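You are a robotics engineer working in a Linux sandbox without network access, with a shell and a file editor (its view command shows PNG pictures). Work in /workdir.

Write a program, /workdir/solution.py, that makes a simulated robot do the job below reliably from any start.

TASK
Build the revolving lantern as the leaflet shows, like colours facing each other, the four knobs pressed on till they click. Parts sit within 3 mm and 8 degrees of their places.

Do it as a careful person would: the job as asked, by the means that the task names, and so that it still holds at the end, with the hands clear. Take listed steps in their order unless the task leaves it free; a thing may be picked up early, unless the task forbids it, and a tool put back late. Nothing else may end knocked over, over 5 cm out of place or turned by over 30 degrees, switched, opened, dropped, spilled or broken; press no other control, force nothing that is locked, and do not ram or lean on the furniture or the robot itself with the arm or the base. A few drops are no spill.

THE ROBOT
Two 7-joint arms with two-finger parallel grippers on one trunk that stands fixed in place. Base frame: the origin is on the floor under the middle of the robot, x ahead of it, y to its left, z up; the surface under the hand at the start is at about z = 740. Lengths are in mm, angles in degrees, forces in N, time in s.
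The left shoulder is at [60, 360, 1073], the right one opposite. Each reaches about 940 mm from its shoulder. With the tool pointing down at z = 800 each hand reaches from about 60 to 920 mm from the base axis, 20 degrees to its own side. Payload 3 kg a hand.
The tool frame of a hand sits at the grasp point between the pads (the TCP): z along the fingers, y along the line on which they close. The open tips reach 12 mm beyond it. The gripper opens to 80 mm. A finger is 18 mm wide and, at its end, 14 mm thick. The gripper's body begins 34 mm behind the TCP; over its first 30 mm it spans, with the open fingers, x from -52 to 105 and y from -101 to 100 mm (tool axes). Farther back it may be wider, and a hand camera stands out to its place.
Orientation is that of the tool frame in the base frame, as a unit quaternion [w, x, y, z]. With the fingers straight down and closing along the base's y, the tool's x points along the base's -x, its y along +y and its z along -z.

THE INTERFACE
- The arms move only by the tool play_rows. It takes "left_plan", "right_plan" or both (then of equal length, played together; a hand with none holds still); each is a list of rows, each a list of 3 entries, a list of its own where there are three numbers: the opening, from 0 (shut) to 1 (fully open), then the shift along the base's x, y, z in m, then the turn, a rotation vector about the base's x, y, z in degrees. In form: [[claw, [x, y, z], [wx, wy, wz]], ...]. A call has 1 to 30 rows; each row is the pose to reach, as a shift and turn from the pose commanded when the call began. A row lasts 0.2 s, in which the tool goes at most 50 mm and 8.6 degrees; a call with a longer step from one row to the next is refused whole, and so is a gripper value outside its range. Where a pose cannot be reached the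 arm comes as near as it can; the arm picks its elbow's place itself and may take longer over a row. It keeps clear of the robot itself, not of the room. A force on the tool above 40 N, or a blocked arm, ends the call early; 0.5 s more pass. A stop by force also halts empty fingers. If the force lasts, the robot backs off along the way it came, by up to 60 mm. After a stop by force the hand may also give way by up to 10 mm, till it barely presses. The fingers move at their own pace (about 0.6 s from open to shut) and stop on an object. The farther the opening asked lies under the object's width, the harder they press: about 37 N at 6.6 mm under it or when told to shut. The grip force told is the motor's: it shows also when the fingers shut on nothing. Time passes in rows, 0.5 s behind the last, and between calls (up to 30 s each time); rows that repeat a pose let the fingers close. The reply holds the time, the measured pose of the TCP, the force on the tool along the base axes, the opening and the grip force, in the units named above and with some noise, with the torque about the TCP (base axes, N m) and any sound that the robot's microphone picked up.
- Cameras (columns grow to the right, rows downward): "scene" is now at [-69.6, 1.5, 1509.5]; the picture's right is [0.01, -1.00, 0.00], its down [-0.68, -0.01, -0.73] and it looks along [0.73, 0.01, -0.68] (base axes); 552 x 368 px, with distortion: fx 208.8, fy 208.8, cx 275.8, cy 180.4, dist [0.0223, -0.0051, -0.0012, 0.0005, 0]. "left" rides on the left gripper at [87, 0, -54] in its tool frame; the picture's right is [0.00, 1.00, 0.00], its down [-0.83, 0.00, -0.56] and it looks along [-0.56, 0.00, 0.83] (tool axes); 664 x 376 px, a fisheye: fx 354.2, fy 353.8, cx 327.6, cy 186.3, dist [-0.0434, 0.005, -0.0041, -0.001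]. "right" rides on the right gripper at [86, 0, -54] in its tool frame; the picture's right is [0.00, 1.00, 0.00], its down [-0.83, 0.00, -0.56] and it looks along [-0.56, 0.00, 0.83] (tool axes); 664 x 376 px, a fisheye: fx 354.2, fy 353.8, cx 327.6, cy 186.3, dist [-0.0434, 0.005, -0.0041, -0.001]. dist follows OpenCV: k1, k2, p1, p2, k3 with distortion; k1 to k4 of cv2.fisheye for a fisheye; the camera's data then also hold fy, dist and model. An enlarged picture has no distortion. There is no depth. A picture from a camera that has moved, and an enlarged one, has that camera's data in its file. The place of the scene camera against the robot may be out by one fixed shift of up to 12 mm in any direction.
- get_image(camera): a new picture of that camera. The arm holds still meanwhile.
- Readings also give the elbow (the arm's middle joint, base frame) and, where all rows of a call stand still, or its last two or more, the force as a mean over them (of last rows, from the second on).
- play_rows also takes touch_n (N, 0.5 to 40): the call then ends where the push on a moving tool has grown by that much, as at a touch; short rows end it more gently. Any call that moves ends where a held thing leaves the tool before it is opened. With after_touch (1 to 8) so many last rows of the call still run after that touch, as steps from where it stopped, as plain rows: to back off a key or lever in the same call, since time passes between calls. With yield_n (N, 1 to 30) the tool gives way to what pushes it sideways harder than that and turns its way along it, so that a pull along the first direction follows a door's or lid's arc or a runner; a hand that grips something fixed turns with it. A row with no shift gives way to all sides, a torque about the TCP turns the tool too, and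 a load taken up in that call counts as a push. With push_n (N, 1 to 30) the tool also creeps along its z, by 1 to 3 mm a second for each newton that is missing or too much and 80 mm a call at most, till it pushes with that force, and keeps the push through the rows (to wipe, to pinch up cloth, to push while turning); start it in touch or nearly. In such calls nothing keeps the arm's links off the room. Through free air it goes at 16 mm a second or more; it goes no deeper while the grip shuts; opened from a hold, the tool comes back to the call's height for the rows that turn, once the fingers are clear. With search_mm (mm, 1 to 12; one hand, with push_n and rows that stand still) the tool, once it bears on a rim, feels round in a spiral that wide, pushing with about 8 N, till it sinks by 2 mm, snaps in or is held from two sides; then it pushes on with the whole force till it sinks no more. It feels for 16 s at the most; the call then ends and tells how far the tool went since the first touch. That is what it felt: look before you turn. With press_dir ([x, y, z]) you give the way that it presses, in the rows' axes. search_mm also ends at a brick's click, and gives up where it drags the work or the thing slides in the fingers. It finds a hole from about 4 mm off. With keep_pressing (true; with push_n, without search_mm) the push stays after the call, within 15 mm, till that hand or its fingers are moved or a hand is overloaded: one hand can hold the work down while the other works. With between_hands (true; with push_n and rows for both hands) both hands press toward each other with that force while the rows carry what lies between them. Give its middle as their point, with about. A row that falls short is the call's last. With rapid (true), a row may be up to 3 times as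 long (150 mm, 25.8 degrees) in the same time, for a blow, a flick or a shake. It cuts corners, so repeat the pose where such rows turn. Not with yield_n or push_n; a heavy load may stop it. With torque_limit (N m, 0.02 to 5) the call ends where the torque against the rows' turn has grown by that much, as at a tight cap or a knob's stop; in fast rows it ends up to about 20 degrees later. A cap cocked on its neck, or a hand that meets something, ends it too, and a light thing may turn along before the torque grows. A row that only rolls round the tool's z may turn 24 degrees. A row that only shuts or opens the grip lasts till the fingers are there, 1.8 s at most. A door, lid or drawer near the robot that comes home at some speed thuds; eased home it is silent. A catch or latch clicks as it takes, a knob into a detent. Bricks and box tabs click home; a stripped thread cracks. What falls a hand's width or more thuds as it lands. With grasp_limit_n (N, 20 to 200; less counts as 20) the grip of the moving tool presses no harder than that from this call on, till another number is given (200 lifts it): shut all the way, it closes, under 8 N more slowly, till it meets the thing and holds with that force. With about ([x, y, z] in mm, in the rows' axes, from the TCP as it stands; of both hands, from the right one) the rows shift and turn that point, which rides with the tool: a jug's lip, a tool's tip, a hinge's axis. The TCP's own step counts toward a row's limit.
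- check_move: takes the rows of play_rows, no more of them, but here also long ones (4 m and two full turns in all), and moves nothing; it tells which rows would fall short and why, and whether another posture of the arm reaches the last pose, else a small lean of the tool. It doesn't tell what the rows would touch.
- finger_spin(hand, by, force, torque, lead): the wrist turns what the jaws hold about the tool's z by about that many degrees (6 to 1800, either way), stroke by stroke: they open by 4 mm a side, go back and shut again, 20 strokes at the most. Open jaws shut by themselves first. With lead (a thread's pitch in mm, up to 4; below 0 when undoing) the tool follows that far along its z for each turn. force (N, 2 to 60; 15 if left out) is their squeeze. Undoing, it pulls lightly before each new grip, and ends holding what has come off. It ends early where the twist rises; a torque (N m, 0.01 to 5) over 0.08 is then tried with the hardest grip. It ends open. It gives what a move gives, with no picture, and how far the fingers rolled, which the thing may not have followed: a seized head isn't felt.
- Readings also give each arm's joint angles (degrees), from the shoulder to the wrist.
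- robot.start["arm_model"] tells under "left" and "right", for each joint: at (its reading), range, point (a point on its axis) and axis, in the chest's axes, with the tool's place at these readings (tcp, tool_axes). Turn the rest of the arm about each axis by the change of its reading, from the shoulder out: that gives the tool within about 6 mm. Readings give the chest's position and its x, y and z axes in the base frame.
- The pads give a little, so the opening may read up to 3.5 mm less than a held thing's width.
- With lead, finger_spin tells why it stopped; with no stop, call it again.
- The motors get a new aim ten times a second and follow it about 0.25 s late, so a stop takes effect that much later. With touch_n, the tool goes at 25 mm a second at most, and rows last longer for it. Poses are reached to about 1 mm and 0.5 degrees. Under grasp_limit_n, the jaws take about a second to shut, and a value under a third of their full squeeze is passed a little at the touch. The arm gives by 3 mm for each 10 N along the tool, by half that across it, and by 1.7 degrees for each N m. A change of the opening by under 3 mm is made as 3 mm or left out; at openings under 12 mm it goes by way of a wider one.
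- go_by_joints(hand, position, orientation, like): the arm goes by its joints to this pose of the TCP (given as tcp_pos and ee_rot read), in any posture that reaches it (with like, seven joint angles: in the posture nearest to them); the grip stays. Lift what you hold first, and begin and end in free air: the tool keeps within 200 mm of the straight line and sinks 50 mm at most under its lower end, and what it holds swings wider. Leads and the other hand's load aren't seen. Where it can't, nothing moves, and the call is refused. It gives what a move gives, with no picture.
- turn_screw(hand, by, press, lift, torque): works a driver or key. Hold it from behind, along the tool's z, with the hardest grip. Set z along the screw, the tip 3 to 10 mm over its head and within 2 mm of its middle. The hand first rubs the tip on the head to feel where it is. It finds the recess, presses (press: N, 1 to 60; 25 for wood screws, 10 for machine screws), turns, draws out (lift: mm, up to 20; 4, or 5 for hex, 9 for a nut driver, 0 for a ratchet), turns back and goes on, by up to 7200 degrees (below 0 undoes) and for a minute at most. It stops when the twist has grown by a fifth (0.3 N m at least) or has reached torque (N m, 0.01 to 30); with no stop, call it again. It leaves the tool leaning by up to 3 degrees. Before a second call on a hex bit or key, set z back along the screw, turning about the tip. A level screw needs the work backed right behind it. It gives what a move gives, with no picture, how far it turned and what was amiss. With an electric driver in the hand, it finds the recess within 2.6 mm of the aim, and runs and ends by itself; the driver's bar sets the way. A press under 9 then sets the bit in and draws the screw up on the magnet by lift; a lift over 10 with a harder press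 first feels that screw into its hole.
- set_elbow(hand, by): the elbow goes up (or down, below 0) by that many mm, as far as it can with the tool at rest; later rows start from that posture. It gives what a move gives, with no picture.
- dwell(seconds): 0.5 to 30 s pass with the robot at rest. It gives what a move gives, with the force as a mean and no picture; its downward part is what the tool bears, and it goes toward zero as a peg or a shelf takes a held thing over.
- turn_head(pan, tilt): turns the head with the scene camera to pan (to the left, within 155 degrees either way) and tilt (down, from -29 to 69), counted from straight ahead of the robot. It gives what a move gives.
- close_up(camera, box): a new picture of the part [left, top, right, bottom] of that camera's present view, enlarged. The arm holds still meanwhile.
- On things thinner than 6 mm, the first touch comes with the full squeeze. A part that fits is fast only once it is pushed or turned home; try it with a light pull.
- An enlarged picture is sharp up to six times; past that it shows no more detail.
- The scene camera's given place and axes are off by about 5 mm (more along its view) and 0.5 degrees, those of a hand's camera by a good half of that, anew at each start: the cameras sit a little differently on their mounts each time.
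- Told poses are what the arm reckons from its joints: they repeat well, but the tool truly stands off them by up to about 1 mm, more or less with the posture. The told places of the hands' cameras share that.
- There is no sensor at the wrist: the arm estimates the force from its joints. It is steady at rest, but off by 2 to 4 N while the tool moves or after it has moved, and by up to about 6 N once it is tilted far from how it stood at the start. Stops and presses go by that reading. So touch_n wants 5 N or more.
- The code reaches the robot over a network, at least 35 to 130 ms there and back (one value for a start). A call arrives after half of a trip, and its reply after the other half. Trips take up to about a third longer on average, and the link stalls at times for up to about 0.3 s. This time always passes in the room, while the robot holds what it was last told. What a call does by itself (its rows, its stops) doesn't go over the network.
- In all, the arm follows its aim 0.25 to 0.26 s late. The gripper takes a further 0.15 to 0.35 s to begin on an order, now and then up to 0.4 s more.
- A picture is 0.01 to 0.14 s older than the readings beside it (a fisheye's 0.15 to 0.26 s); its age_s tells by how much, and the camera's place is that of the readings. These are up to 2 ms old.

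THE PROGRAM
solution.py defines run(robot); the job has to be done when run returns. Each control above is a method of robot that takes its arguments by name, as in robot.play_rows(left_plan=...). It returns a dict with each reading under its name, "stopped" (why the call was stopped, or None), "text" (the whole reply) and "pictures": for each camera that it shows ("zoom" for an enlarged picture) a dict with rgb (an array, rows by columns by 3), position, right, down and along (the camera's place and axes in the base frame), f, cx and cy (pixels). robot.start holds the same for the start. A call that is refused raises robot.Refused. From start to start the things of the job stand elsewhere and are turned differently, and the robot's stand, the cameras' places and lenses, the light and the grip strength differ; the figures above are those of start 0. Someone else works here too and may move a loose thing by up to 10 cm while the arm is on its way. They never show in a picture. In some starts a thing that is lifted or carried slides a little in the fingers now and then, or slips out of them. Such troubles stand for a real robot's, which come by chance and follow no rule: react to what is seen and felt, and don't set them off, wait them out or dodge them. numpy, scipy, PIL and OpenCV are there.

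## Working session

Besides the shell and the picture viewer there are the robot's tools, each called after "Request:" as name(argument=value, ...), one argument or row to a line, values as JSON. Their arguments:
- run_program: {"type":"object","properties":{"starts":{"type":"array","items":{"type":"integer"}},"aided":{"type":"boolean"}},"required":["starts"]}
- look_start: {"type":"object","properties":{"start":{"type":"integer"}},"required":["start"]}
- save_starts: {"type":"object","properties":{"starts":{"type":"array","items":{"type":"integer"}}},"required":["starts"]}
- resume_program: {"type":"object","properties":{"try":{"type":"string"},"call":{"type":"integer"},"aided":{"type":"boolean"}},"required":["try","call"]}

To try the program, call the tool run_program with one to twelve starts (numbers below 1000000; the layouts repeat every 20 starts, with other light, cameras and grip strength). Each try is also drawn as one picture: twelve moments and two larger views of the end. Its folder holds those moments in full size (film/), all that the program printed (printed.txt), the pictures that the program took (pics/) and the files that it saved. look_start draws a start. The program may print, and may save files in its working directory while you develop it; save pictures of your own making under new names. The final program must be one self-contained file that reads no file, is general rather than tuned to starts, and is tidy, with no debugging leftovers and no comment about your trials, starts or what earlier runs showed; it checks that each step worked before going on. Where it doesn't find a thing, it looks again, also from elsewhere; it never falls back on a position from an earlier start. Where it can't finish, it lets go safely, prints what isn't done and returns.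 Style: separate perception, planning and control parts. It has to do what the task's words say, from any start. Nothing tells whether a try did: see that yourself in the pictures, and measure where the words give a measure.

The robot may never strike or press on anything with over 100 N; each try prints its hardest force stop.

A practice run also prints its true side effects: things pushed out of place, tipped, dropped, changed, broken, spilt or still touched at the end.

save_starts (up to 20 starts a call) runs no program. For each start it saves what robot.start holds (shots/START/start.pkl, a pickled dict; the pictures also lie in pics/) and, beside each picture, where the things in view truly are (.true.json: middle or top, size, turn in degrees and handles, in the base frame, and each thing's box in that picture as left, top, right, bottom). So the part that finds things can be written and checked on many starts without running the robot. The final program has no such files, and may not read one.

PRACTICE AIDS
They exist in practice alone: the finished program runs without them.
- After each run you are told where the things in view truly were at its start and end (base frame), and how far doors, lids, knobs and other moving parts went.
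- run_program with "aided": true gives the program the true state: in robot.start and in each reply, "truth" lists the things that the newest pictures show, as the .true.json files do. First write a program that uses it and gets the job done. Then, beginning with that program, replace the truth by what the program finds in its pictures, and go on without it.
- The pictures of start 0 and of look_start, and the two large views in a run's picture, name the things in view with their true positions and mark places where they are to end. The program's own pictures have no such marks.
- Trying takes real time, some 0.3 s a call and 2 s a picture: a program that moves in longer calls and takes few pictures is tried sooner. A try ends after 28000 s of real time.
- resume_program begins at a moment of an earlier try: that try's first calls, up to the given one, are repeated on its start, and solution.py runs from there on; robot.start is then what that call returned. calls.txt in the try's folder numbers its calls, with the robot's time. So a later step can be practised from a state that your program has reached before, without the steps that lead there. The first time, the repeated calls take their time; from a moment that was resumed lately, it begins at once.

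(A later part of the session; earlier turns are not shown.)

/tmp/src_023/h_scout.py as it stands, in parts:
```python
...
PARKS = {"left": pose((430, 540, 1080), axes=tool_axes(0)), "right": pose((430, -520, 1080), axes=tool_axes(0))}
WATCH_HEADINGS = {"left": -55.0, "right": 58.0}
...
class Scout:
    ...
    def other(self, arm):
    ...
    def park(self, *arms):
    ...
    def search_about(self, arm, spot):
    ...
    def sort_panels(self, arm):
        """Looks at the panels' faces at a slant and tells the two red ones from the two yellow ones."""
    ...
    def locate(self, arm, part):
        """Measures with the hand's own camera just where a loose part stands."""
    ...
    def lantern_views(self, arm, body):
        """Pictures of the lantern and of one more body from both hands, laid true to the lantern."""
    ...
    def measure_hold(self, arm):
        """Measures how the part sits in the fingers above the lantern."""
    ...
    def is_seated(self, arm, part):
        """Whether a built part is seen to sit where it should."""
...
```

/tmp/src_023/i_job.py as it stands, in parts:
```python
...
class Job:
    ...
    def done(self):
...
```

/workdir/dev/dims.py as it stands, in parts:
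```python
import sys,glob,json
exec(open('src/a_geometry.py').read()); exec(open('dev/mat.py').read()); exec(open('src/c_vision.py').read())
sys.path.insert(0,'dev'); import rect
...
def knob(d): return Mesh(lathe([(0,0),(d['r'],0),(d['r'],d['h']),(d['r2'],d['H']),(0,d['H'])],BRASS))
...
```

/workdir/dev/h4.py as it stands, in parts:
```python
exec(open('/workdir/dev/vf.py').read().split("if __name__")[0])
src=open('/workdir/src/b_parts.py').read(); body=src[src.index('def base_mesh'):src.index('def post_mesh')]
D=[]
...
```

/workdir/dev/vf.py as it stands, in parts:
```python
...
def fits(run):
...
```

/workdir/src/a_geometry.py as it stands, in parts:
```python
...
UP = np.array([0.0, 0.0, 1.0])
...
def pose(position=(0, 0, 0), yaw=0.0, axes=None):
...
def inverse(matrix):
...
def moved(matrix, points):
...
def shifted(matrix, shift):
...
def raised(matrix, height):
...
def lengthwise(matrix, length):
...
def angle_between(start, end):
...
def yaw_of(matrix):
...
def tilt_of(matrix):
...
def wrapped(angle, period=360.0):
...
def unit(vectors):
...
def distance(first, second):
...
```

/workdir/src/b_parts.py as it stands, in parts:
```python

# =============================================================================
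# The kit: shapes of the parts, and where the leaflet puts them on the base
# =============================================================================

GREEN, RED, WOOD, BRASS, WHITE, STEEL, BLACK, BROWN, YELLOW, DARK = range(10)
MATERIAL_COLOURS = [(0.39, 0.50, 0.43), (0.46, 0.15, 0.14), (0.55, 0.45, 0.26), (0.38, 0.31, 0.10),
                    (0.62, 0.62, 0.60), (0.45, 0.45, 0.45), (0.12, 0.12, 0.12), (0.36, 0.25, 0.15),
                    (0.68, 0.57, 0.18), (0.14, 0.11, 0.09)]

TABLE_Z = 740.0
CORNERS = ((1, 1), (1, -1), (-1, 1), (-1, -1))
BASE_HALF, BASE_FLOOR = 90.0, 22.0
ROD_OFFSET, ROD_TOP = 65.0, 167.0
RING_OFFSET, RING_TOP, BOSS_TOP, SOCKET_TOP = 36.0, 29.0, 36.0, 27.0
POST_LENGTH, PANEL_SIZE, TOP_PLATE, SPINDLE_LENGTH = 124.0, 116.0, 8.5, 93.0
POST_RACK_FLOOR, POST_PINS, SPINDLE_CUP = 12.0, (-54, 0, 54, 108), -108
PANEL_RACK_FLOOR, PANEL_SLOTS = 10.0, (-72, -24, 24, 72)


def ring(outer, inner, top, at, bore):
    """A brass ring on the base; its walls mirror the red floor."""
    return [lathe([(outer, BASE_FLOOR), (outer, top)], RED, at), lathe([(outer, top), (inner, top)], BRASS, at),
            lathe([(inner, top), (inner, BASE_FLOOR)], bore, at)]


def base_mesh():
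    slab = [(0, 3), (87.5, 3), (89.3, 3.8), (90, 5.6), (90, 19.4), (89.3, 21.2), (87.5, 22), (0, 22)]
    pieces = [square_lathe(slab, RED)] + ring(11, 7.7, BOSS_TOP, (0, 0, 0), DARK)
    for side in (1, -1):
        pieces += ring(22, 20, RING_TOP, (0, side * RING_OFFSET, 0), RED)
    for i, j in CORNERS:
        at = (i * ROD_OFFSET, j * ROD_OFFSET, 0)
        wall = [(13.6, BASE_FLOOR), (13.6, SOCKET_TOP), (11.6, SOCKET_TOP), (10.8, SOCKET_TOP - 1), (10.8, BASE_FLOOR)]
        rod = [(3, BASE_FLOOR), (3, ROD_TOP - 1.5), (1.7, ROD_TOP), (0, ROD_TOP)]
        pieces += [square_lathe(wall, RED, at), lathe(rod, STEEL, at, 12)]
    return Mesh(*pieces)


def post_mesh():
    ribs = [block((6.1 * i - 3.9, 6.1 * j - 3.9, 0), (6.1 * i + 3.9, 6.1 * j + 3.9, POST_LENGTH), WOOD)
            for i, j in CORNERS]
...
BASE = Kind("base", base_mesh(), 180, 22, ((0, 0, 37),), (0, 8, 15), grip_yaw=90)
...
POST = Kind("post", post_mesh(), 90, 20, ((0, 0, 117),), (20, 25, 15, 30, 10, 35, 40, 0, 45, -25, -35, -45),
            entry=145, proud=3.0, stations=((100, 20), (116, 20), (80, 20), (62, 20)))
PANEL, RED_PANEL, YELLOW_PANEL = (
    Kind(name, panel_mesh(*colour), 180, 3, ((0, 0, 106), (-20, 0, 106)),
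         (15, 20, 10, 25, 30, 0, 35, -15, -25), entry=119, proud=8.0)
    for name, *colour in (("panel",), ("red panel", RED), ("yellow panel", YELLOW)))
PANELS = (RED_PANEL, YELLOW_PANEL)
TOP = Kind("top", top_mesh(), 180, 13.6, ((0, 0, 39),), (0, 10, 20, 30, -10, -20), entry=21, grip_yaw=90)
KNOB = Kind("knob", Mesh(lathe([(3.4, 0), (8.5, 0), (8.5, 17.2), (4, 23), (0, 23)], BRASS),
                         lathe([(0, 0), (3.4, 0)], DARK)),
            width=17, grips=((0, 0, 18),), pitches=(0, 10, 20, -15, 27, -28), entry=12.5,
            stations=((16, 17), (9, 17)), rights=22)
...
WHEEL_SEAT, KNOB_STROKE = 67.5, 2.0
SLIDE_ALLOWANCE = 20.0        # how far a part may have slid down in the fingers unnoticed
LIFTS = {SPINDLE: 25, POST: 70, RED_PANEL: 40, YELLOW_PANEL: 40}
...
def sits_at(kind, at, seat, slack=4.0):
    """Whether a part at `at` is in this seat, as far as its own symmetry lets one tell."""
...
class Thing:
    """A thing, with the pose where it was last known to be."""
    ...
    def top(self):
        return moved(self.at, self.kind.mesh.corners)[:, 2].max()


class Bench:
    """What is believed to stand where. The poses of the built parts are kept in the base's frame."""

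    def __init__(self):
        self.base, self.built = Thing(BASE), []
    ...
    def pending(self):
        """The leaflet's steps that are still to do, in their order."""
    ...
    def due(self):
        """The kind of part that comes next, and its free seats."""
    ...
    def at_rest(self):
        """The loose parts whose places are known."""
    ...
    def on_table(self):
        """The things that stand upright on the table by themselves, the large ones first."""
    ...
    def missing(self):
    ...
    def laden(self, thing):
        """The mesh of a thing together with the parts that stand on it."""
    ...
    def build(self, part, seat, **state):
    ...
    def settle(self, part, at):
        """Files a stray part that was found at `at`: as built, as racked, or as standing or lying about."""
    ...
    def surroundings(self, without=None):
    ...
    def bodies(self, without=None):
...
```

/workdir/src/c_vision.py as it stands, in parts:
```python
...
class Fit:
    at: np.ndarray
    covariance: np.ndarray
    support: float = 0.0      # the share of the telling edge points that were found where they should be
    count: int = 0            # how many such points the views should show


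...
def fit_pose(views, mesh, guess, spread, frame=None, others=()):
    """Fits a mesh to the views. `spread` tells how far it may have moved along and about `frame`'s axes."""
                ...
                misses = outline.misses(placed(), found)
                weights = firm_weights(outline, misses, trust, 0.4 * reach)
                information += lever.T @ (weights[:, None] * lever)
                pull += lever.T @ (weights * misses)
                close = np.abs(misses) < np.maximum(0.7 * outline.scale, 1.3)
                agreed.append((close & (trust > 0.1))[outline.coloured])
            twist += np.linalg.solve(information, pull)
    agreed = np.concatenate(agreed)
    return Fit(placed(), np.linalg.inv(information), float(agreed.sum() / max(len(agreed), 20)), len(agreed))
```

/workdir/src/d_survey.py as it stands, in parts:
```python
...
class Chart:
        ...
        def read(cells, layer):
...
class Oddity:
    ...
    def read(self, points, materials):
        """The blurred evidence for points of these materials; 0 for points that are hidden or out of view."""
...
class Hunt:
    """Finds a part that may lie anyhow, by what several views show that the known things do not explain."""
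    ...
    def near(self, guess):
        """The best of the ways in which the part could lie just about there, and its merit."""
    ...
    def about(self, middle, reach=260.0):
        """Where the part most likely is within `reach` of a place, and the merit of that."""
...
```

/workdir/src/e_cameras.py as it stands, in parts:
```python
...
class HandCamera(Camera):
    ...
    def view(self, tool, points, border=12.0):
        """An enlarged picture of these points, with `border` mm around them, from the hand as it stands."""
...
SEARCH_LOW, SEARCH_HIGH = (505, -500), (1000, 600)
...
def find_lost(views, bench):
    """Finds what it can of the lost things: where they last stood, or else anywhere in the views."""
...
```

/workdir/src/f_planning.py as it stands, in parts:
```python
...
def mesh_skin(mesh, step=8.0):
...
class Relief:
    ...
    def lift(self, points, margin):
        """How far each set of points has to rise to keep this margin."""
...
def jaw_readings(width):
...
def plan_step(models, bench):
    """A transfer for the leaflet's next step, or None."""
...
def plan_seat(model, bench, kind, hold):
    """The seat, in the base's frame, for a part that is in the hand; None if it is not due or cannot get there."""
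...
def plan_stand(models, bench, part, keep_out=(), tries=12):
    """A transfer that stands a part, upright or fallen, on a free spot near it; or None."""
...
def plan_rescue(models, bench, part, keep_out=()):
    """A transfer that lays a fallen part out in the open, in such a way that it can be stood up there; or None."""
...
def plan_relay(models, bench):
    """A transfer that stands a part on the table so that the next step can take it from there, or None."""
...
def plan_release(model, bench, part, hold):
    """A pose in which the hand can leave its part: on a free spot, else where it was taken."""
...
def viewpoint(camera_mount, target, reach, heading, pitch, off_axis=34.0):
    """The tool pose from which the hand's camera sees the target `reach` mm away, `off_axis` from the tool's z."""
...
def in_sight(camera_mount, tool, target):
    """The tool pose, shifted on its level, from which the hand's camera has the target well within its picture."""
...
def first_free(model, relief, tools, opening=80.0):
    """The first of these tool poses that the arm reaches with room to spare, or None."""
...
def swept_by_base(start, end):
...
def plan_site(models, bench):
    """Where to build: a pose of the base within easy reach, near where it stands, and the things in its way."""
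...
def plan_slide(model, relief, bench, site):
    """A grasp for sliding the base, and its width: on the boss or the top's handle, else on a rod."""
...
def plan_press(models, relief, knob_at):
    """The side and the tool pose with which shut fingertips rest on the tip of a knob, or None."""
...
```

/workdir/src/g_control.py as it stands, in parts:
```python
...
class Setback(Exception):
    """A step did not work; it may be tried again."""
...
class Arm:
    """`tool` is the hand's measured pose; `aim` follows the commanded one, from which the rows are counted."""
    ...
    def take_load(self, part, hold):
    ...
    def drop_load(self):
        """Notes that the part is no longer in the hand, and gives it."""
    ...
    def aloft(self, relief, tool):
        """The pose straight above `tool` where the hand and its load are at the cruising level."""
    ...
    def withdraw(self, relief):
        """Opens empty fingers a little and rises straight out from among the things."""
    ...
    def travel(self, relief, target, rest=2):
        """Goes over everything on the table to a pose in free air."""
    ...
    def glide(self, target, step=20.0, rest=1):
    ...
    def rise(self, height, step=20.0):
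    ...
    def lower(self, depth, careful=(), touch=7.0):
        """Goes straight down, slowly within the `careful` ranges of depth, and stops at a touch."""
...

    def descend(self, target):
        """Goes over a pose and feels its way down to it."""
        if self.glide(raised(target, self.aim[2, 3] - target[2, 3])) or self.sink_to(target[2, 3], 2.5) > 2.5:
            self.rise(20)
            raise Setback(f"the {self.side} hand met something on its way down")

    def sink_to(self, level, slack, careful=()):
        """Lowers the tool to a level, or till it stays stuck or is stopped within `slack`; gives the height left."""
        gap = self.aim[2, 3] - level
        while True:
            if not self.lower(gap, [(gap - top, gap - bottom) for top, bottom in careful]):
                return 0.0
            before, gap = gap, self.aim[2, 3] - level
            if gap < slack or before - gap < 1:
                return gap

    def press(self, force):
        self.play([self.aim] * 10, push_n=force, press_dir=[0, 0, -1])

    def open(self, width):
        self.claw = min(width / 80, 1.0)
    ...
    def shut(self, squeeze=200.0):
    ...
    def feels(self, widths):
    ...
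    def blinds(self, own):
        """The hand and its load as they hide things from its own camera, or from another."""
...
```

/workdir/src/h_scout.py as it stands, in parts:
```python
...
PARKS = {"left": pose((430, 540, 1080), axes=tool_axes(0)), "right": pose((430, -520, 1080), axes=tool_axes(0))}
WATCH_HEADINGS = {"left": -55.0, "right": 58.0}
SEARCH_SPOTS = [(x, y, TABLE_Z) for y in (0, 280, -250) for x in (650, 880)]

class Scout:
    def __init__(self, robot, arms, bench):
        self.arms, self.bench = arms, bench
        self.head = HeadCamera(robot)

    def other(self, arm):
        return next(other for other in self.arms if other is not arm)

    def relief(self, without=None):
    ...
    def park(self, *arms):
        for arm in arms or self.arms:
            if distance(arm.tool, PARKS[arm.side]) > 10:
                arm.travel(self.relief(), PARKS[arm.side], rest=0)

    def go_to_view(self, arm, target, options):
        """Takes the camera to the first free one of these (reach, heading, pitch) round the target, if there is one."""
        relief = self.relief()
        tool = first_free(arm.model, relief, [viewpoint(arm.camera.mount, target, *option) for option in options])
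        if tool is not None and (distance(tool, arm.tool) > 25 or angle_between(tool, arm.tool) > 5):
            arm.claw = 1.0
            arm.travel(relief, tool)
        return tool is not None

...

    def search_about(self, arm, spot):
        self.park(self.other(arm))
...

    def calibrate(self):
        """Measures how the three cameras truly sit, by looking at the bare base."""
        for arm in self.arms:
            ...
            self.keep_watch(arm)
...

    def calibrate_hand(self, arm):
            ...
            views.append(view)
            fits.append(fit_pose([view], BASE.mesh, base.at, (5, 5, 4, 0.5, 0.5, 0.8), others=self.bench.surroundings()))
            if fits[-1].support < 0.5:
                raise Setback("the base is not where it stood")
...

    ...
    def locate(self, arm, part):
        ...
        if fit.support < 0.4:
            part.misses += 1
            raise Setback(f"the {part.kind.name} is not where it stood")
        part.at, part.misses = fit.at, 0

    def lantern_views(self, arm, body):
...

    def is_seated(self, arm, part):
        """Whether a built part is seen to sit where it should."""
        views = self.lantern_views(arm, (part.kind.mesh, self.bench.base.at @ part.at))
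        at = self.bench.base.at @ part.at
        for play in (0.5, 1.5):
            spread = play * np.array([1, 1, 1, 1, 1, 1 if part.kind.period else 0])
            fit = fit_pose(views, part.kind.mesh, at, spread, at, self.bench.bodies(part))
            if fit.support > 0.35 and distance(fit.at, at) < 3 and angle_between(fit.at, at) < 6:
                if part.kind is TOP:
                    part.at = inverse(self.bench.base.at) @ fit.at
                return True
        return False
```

```bash
cd /workdir && python3 - <<'E'
def sub(path, old, new, count=1):
    s=open(path).read()
    assert s.count(old)>=1, (path, old)
    open(path,'w').write(s.replace(old,new,count))
def cut(path, start, end, new):
    s=open(path).read(); a=s.index(start); b=s.index(end,a) if end else len(s)
    open(path,'w').write(s[:a]+new+s[b:])
p='src/g_control.py'
cut(p,'    def descend','    def press','''    def descend(self, target):
        """Goes over a pose and feels its way down to it."""
        stopped = self.glide(raised(target, self.aim[2, 3] - target[2, 3])) or self.lower((self.aim - target)[2, 3])
        if stopped and distance(self.tool, target) > 2.5:
            self.rise(20)
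            raise Setback(f"the {self.side} hand met something on its way down")

    def sink(self, level, until, enough, careful):
        """Goes down to `until` mm above a level, slowly within the `careful` ranges of height; gives the height left.

        After a touch it goes on as long as that gains ground and it is not yet as low as `enough`.
        """
        height = self.tool[2, 3] - level
        while True:
            stopped = self.lower(height - until, [(height - top, height - bottom) for top, bottom in careful])
            before, height = height, self.tool[2, 3] - level
            if not stopped or height < enough or before - height < 1:
                return height

''')

p='src/h_scout.py'
cut(p,'WATCH_HEADINGS =','class Scout','''WATCH_HEADINGS = {"left": -55.0, "right": 55.0}
SEARCH_SPOTS = [np.array((x, y, TABLE_Z)) for y in (0, 250, -250, 500, -480) for x in (630, 870)]


''')
cut(p,'    def go_to_view','    def search_about','''    def free_view(self, arm, target, options):
        """The tool pose for the first free one of these (reach, heading, pitch) round the target, or None."""
        tools = [viewpoint(arm.camera.mount, target, *option) for option in options]
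        return first_free(arm.model, self.relief(), tools)

    def go_to(self, arm, tool):
        if distance(tool, arm.tool) > 25 or angle_between(tool, arm.tool) > 5:
            arm.withdraw(self.relief())
            arm.claw = 1.0
            arm.travel(self.relief(), tool)

    def go_to_view(self, arm, target, options):
        tool = self.free_view(arm, target, options)
        if tool is not None:
            self.go_to(arm, tool)
        return tool is not None

    def keep_watch(self, arm, clear_of=None):
        """Posts an idle hand where its camera overlooks the lantern cornerwise, unless the other hand needs the room."""
        base, wanted = self.bench.base.at, WATCH_HEADINGS[arm.side]
        off_corner = wrapped(wanted - yaw_of(base) - 45, 90)
        options = [(reach, heading, pitch, 58 - pitch)
                   for heading in (wanted - off_corner + np.clip(off_corner, -13, 13), wanted)
                   for reach in (440, 400, 480) for pitch in (32, 24, 40)]
        tool = None if arm.part else self.free_view(arm, base[:3, 3] + 110 * UP, options)
        if tool is None or (clear_of is not None and np.linalg.norm((tool - clear_of)[:2, 3]) < 290):
            self.park(arm)
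        else:
            self.go_to(arm, tool)

    def nearer_arm(self, spot):
        return min(self.arms, key=lambda arm: np.linalg.norm(arm.model.shoulder - spot) + 1000 * bool(arm.part))

    # ---- the whole table --------------------------------------------------------

    def look_round(self):
        """Finds everything anew: from the head, and with a hand's camera what the head does not see."""
        bench = self.bench
        self.park()
        for thing in bench.on_table():
            thing.lost = True
        find_lost(self.head.views(), bench)
        for thing in bench.fixtures:
            if thing.at[:2, 3].any() and bench.laden(thing) is thing.kind.mesh:
                thing.lost = False
        last_seen = [thing.at[:3, 3] for thing in bench.missing() if thing.at[0, 3] > SEARCH_LOW[0]]
        for spot in last_seen + SEARCH_SPOTS:
            if bench.missing():
                self.search_about(self.nearer_arm(spot), spot)
        for part in bench.missing():
            part.astray = part in bench.loose
        if bench.missing():
            raise Setback("not found: " + ", ".join(thing.kind.name for thing in bench.missing()))

''')
sub(p,'''    def calibrate(self):
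''','''    def views_round(self, arm, spot, reach, border, part):
        """Pictures of a place from three sides, if possible from where nothing hides it."""
        bearing, relief, views = arm.model.bearing(pose(spot)), self.relief(without=part), []

        def hidden(option):
            eye = (viewpoint(arm.camera.mount, spot, *option) @ arm.camera.mount)[:3, 3]
            return relief.lift(spot + np.outer(np.arange(25, 250, 4.0), unit(eye - spot)), 1.5) > 0

        for swings, pitches in (((-60, -35, -85), (5, -10, 20)), ((0, 20, -20), (-15, -28, 0, 15)),
                                ((60, 35, 85), (5, -10, 20))):
            options = [(reach + more, bearing + swing, pitch, 30)
                       for more in (0, 50, 110) for swing in swings for pitch in pitches]
            if self.go_to_view(arm, spot, sorted(options, key=hidden)):
                views.append(arm.camera.view(arm.tool, spot[None], border))
                views[-1].blinds = arm.blinds(own=True)
        return views

    def hunt(self, part):
        """Finds a stray part, however it lies: first from afar, then from close by."""
        mesh, last = part.kind.mesh, np.r_[part.at[:2, 3], TABLE_Z]
        for spot in [last] * int(last[0] > 400) + sorted(SEARCH_SPOTS, key=lambda spot: np.linalg.norm(spot - last)):
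            arm = self.nearer_arm(spot)
            self.park(self.other(arm))
            views = self.views_round(arm, spot, 420, 200, part)
            at, merit = Hunt(views, self.bench, part).about(spot) if views else (None, 0)
            if merit > 0.5:
                part.at, part.astray = at, False
                views = self.views_round(arm, moved(at, mesh.centre), 210 + mesh.radius, 30 + mesh.radius, part) or views
                at, merit = Hunt(views, self.bench, part).near(at)
                if merit > 0.6:
                    self.bench.settle(part, at)
                    return
                part.astray = True
        raise Setback(f"the {part.kind.name} is not to be found")

    def calibrate(self):
''')
sub(p,'''            fits.append(fit_pose([view], BASE.mesh, base.at, (5, 5, 4, 0.5, 0.5, 0.8), others=self.bench.surroundings()))
''','''            fits.append(fit_pose([view], BASE.mesh, base.at, (5, 5, 4, 0.5, 0.5, 0.8), None, self.bench.surroundings()))
''')
sub(p,'''            part.misses += 1
            raise Setback(f"the {part.kind.name} is not where it stood")
        part.at, part.misses = fit.at, 0
''','''            part.note_miss()
            raise Setback(f"the {part.kind.name} is not where it stood")
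        part.at = fit.at
''')
cut(p,'    def is_seated',None,'''    def is_seated(self, arm, part):
        """Whether a built part is seen to sit where it should, as far as it shows at all."""
        views = self.lantern_views(arm, (part.kind.mesh, self.bench.base.at @ part.at))
        at = self.bench.base.at @ part.at
        for play in (0.5, 1.5):
            spread = play * np.array([1, 1, 1, 1, 1, 1 if part.kind.period else 0])
            fit = fit_pose(views, part.kind.mesh, at, spread, at, self.bench.bodies(part))
            if fit.support > 0.35 and sits_at(part.kind, fit.at, at, slack=3.0):
                if part.kind is TOP:
                    part.at = inverse(self.bench.base.at) @ fit.at
                return True
        return False
''')
sub(p,'"""Whether a built part is seen to sit where it should, as far as it shows at all."""','"""Whether a built part is seen to sit where it should."""')
sub('src/c_vision.py','''    count: int = 0            # how many such points the views should show
''','')
sub('src/c_vision.py',', float(agreed.sum() / max(len(agreed), 20)), len(agreed))',', float(agreed.sum() / max(len(agreed), 20)))')
sub('src/b_parts.py','''        return moved(self.at, self.kind.mesh.corners)[:, 2].max()
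''','''        return moved(self.at, self.kind.mesh.corners)[:, 2].max()

    def note_miss(self):
        """The part was not got hold of. It may only have been moved along the table, but not twice in a row."""
        self.misses += 1
        self.astray = self.misses > 1 or self.fallen
''')

open('src/i_job.py','w').write('''

# =============================================================================
# The job
# =============================================================================

# Where a part catches on the rim, it is tried at these offsets along its own x and y.
PECKS = np.array([(0, 0, 0), (0, 0.7, 0), (0, -0.7, 0), (0.8, 0, 0), (-0.8, 0, 0)])


class Job:
    PATIENCE = 30             # how many steps may go by without any headway

    def __init__(self, robot):
        self.robot, self.bench = robot, Bench()
        self.arms = {side: Arm(robot, side) for side in ("left", "right")}
        self.models = [arm.model for arm in self.arms.values()]
        self.scout = Scout(robot, list(self.arms.values()), self.bench)
        self.calibrated, self.surveyed = False, False
        self.site = None

    def holder(self):
        return next((arm for arm in self.arms.values() if arm.part), None)

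    def free_models(self):
        return [arm.model for arm in self.arms.values() if not arm.part]

    # ---- taking a part and putting it down --------------------------------------

    def close_in(self, arm, part, grasp):
        """Looks at the part from above everything, and again from close by; ends with the fingers round it."""
        kind, relief, mount = part.kind, self.scout.relief(), arm.camera.mount
        middle, headroom = moved(part.at, kind.mesh.centre), part.top + 26 - (part.at @ grasp)[2, 3]
        lookout = lengthwise(raised(part.at @ grasp, headroom), -25 - 0.8 * kind.span)
        if kind in PANELS:
            across = part.at[:3, 1]
            lookout = shifted(lookout, 80 * across * np.sign(across @ (arm.model.shoulder - middle)))
        arm.travel(relief, arm.aloft(relief, in_sight(mount, arm.aloft(relief, lookout), middle)))
        self.scout.locate(arm, part)
        nearer = raised(part.at @ grasp, headroom + 0.8 * kind.span)
        if kind not in PANELS and arm.tool[2, 3] > nearer[2, 3] + 40 and distance(in_sight(mount, nearer, middle), nearer) < 25:
            arm.descend(nearer)
            self.scout.locate(arm, part)
        arm.descend(part.at @ grasp)

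    def pick(self, transfer):
        arm, part, grip = self.arms[transfer.side], transfer.part, transfer.grip
        self.scout.keep_watch(self.scout.other(arm), clear_of=grip.stance.tool)
        arm.withdraw(self.scout.relief())
        part.at, arm.claw = grip.stance.part, grip.opening / 80
        self.close_in(arm, part, inverse(part.at) @ grip.stance.tool)
        arm.shut(part.kind.squeeze)
        if not arm.feels(grip.widths):
            arm.withdraw(self.scout.relief())
            part.note_miss()
            raise Setback(f"the fingers missed the {part.kind.name}")
        arm.take_load(part, grip.hold)
        part.misses = 0
        way_out = 30 * UP if part.fallen else LIFTS.get(part.kind, 30) * part.at[:3, 2]
        if arm.glide(shifted(arm.aim, way_out), step=10, rest=0):
            raise Setback(f"the {part.kind.name} did not come up")
        return arm

    def put_down(self, arm, spot):
        """Sets the held part down by touch. Unless it was taken and left upright, it is looked for afterwards."""
        part, relief, target = arm.part, self.scout.relief(), spot @ inverse(arm.hold)
        unsure = part.fallen or part.misses > 0 or tilt_of(spot) > 8
        self.scout.keep_watch(self.scout.other(arm), clear_of=target)
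        arm.travel(relief, arm.aloft(relief, target))
        arm.glide(raised(target, arm.aim[2, 3] - target[2, 3]))
        height = arm.sink(target[2, 3], -5, 2.0, careful=[(10, -5)])
        if height > SLIDE_ALLOWANCE + 5:
            arm.rise(20)
            raise Setback(f"something is in the way of the {part.kind.name}")
        self.let_go(arm)
        part.at, part.astray, part.misses = spot, unsure or height > 4, 0

    def let_go(self, arm):
        part = arm.drop_load()
        arm.open(arm.opening)
        arm.rise(part.top + 26 - arm.tool[2, 3] + (ROD_TOP - BASE_FLOOR - POST_LENGTH if part.kind is POST else 0))

    def carry(self, transfer):
        self.put_down(self.pick(transfer), transfer.place.part)

    def set_aside(self, part, keep_out=()):
        """Stands a part on a free spot; one that has fallen among other things is first laid out in the open."""
        models = self.free_models()
        transfer = plan_stand(models, self.bench, part, keep_out)
        if not transfer and part.fallen:
            transfer = plan_rescue(models, self.bench, part, keep_out)
        if not transfer:
            part.note_miss()
            raise Setback(f"the {part.kind.name} cannot be stood on a free spot")
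        self.carry(transfer)

    # ---- bringing the base within reach ------------------------------------------

    def base_is_at(self, site):
        base = self.bench.base.at
        return site is not None and distance(base, site) < 12 and angle_between(base, site) < 5

    def draw_base_near(self):
        """One step toward having the base where both arms reach all round it."""
        site, in_way = plan_site(self.models, self.bench)
        if in_way:
            self.set_aside(in_way[0], [swept_by_base(self.bench.base.at, site)])
        elif not self.base_is_at(site):
            self.slide_base(site)
        if self.base_is_at(site):
            self.site = self.bench.base.at

    def slide_base(self, site):
        base, relief = self.bench.base, self.scout.relief()
        plans = [(self.arms[model.side], *plan) for model in self.free_models()
                 if (plan := plan_slide(model, relief, self.bench, site))]
        if not plans:
            raise Setback("the base is out of reach")
        arm, grasp, width = max(plans, key=lambda plan: plan[2])
        self.scout.keep_watch(self.scout.other(arm), clear_of=site @ grasp)
        arm.withdraw(relief)
        arm.claw = (width + 10) / 80
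        arm.travel(relief, arm.aloft(relief, raised(base.at @ grasp, 40)))
        self.scout.lantern_views(arm, base.body)
        arm.descend(base.at @ grasp)
        arm.shut()
        if arm.feels(jaw_readings(width)):
            arm.glide(shifted(arm.aim, (site - base.at)[:3, 3]), step=6)
            base.at = pose((*(arm.tool @ inverse(grasp))[:2, 3], TABLE_Z), yaw_of(base.at))
        arm.open(arm.opening)
        arm.glide(arm.aloft(relief, raised(arm.aim, 40)), rest=2)
        self.scout.lantern_views(arm, base.body)

    # ---- building ---------------------------------------------------------------

    def line_up(self, arm, seat, height):
        """Brings the held part to `height` above its seat, by what the cameras show."""
        for _ in range(3):
            self.scout.measure_hold(arm)
            target = raised(self.bench.base.at @ seat @ inverse(arm.hold), height)
            if distance(target, arm.tool) < 3 and angle_between(target, arm.tool) < 2:
                break
            arm.glide(target, rest=2)

    def feel_in(self, arm, seat, pecks):
        """Lowers the held part into its seat and tells whether it got there."""
        kind, hold = arm.part.kind, arm.hold
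        careful = [(kind.entry + 4, kind.entry - 5), (8, -6)]
        for offset in pecks:
            seated = self.bench.base.at @ seat @ pose(offset) @ inverse(hold)
            arm.glide(raised(seated, arm.aim[2, 3] - seated[2, 3]), rest=2)
            height = arm.sink(seated[2, 3], kind.entry - 5, kind.proud, careful)
            if kind in PANELS:
                self.scout.measure_hold(arm)
                if angle_between(hold, arm.hold) > 1.5 or distance(hold, arm.hold) > 3:
                    return False
            if height < kind.entry - 3.5:
                return arm.sink(seated[2, 3], -6, kind.proud, careful) < kind.proud
            arm.rise(kind.entry + 4 - height, step=10)
        return False

    def insert(self, arm, seat):
        kind, relief = arm.part.kind, self.scout.relief()

        def seated():
            return self.bench.base.at @ seat @ inverse(arm.hold)

        hover = kind.entry + 9
        hover += max(relief.lift(moved(raised(self.bench.base.at @ seat, hover), mesh_skin(kind.mesh)), 4.5), 0)
        arm.travel(relief, arm.aloft(relief, raised(seated(), hover + SLIDE_ALLOWANCE)))
        self.scout.keep_watch(self.scout.other(arm))
        self.scout.measure_hold(arm)
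        arm.descend(raised(seated(), hover))
        for widening in (1.0, 2.2, 1.5):
            self.line_up(arm, seat, hover)
            if self.feel_in(arm, seat, widening * PECKS):
                return
            arm.rise(seated()[2, 3] + hover - arm.aim[2, 3])
        raise Setback(f"the {kind.name} would not go in")

    def go_on_with(self, arm):
        """Builds the held part in; if it is not due, or will not go in as it is held, it is put down."""
        part, clicks = arm.part, arm.clicks
        seat = plan_seat(arm.model, self.bench, part.kind, arm.hold)
        if seat is not None and (part.misses < 2 or not part.kind.stands):
            part.misses += 1
            self.insert(arm, seat)
            self.bench.build(part, seat, clicked=arm.clicks > clicks)
            self.let_go(arm)
            self.check(arm, self.bench.built[-1])
        elif not part.kind.stands and not self.base_is_at(self.site):
            self.draw_base_near()
        else:
            self.put_down(arm, plan_release(arm.model, self.bench, part, arm.hold))

    def add_part(self):
        """Takes a part of the kind that is due; where no grasp leads to a seat, it is first stood up elsewhere."""
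        kind, _ = self.bench.due()
        fallen = [part for part in self.bench.at_rest() if part.kind is kind and part.fallen]
        if transfer := plan_step(self.models, self.bench):
            self.go_on_with(self.pick(transfer))
        elif transfer := plan_relay(self.models, self.bench):
            self.carry(transfer)
        elif fallen:
            self.set_aside(min(fallen, key=lambda part: part.misses))
        else:
            self.site = None
            raise Setback(f"no grasp serves for the {kind.name}")

    def press_on(self, knob):
        """Presses on the knob's tip with shut fingers till it clicks, or is found to be home already."""
        base, relief = self.bench.base, self.scout.relief()
        plan = plan_press(self.models, relief, base.at @ knob.at)
        if not plan:
            raise Setback("a knob is out of reach")
        arm, touch = self.arms[plan[0]], inverse(base.at) @ plan[1]
        self.scout.keep_watch(self.scout.other(arm))
        arm.travel(relief, raised(base.at @ touch, 25))
        arm.shut()
        self.scout.lantern_views(arm, base.body)
        arm.descend(raised(base.at @ touch, 8))
        clicks, home = arm.clicks, (base.at @ touch)[2, 3]
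        before = arm.sink(home, -6, 4.0, careful=[(8, -6)])
        for force in (20, 30, 30):
            if arm.clicks == clicks and before > -4:
                arm.press(force)
        arm.press(2)
        after, knob.misses, knob.checked = arm.tool[2, 3] - home, knob.misses + 1, False
        gave_way = before - after > 0.7 * KNOB_STROKE
        knob.clicked = arm.clicks > clicks or (abs(after) < 2.5 and (gave_way or knob.misses > 1))
        arm.rise(25)
        self.check(arm, knob)

    def check(self, arm, part):
        """Looks at a built part; if it is not seen in its place, it counts as astray."""
        part.checked = self.scout.is_seated(arm, part)
        if not part.checked:
            self.bench.built.remove(part)
            self.bench.loose.append(Thing(part.kind, self.bench.base.at @ part.at, astray=True))

    # ---- choosing what to do next -----------------------------------------------

    def next_step(self):
        bench, scout = self.bench, self.scout
        strays = [part for part in bench.loose if part.astray and not part.held]
        unchecked = [part for part in bench.built if not part.checked]
        if not self.surveyed:
            scout.look_round()
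            self.surveyed = True
        elif not self.calibrated:
            scout.calibrate()
            self.calibrated, self.surveyed = True, False
        elif strays:
            scout.hunt(strays[0])
        elif any(part.kind is PANEL for part in bench.loose):
            scout.sort_panels(self.arms["right"])
        elif self.holder():
            self.go_on_with(self.holder())
        elif unchecked:
            for arm in self.arms.values():
                scout.keep_watch(arm)
            self.check(self.arms["left"], unchecked[0])
        elif not self.base_is_at(self.site):
            self.draw_base_near()
        elif self.unpressed():
            self.press_on(self.unpressed()[0])
        else:
            self.add_part()

    def unpressed(self):
        return [part for part in self.bench.built if part.kind is KNOB and not part.clicked]

    def left_to_do(self):
        return ([f"put in a {kind.name}" for kind, _ in self.bench.pending()]
                + [f"check a {part.kind.name}" for part in self.bench.built if not part.checked]
                + ["press a knob home" for _ in self.unpressed()])

    def attempt(self, step):
        """Runs a step; after a setback nothing is taken to be where it was."""
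        try:
            step()
        except (Setback, self.robot.Refused) as setback:
            print("Setback:", setback)
            self.surveyed = False

    def wind_up(self):
        """Leaves the hands empty and clear of the table, and tells what is not done."""
        for _ in range(3):
            if arm := self.holder():
                self.attempt(lambda: self.put_down(arm, plan_release(arm.model, self.bench, arm.part, arm.hold)))
        self.attempt(self.scout.park)
        print("Not done: " + "; ".join(self.left_to_do()) if self.left_to_do() else "The lantern is built.")

    def carry_out(self):
        fewest, idle = np.inf, 0
        while self.left_to_do() and idle < self.PATIENCE:
            self.attempt(self.next_step)
            left = len(self.left_to_do()) + len(self.bench.pending())
            fewest, idle = min(fewest, left), 0 if left < fewest else idle + 1
        self.wind_up()


def run(robot):
    Job(robot).carry_out()
''')
sub('src/h_scout.py','''            if distance(arm.tool, PARKS[arm.side]) > 10:
''','''            if distance(arm.tool, PARKS[arm.side]) > 10:
                arm.withdraw(self.relief())
''')
E
grep -n "park" -B1 -A4 src/h_scout.py | sed -n 1,14p
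```

```text
27-
28:    def park(self, *arms):
29-        for arm in arms or self.arms:
30-            if distance(arm.tool, PARKS[arm.side]) > 10:
31-                arm.withdraw(self.relief())
32-                arm.travel(self.relief(), PARKS[arm.side], rest=0)
--
59-        if tool is None or (clear_of is not None and np.linalg.norm((tool - clear_of)[:2, 3]) < 290):
60:            self.park(arm)
61-        else:
62-            self.go_to(arm, tool)
63-
64-    def nearer_arm(self, spot):
--
```

```bash
cd /workdir && ls && wc -l src/* dev/* && cat build.sh
```

```text
__pycache__
build.sh
dev
lg
mont.py
pics
resume.sh
runs
sb
shots
show_truth.py
solution.py
src
start0
   170 src/a_geometry.py
   320 src/b_parts.py
   259 src/c_vision.py
   273 src/d_survey.py
   194 src/e_cameras.py
   540 src/f_planning.py
   178 src/g_control.py
   230 src/h_scout.py
   304 src/i_job.py
    24 dev/afterslip.py
    29 dev/common.py
     6 dev/d1.py
    12 dev/d2.py
    11 dev/d3.py
     8 dev/d4.py
    12 dev/d5.py
    83 dev/dims.py
     9 dev/dims2.py
    32 dev/e1.py
    24 dev/e2.py
    39 dev/e3.py
    25 dev/e4.py
    14 dev/e5.py
    10 dev/f3.py
    36 dev/f4.py
    24 dev/feas.py
    11 dev/feas2.py
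    14 dev/h1.py
    18 dev/h2.py
    13 dev/h3.py
    19 dev/h4.py
    16 dev/h5.py
    18 dev/h6.py
    56 dev/lib0.py
     4 dev/mat.py
    24 dev/rect.py
   103 dev/trace.py
    33 dev/vf.py
    16 dev/vz.py
    14 dev/x1.py
  3225 total
#!/bin/bash
# ./build.sh [final | extra dev files...]
cd /workdir
if [ "$1" = final ]; then cat src/[a-z]_*.py > solution.py; else cat src/[a-z]_*.py "$@" dev/trace.py > solution.py; fi
python3 -m py_compile solution.py && wc -l solution.py
```

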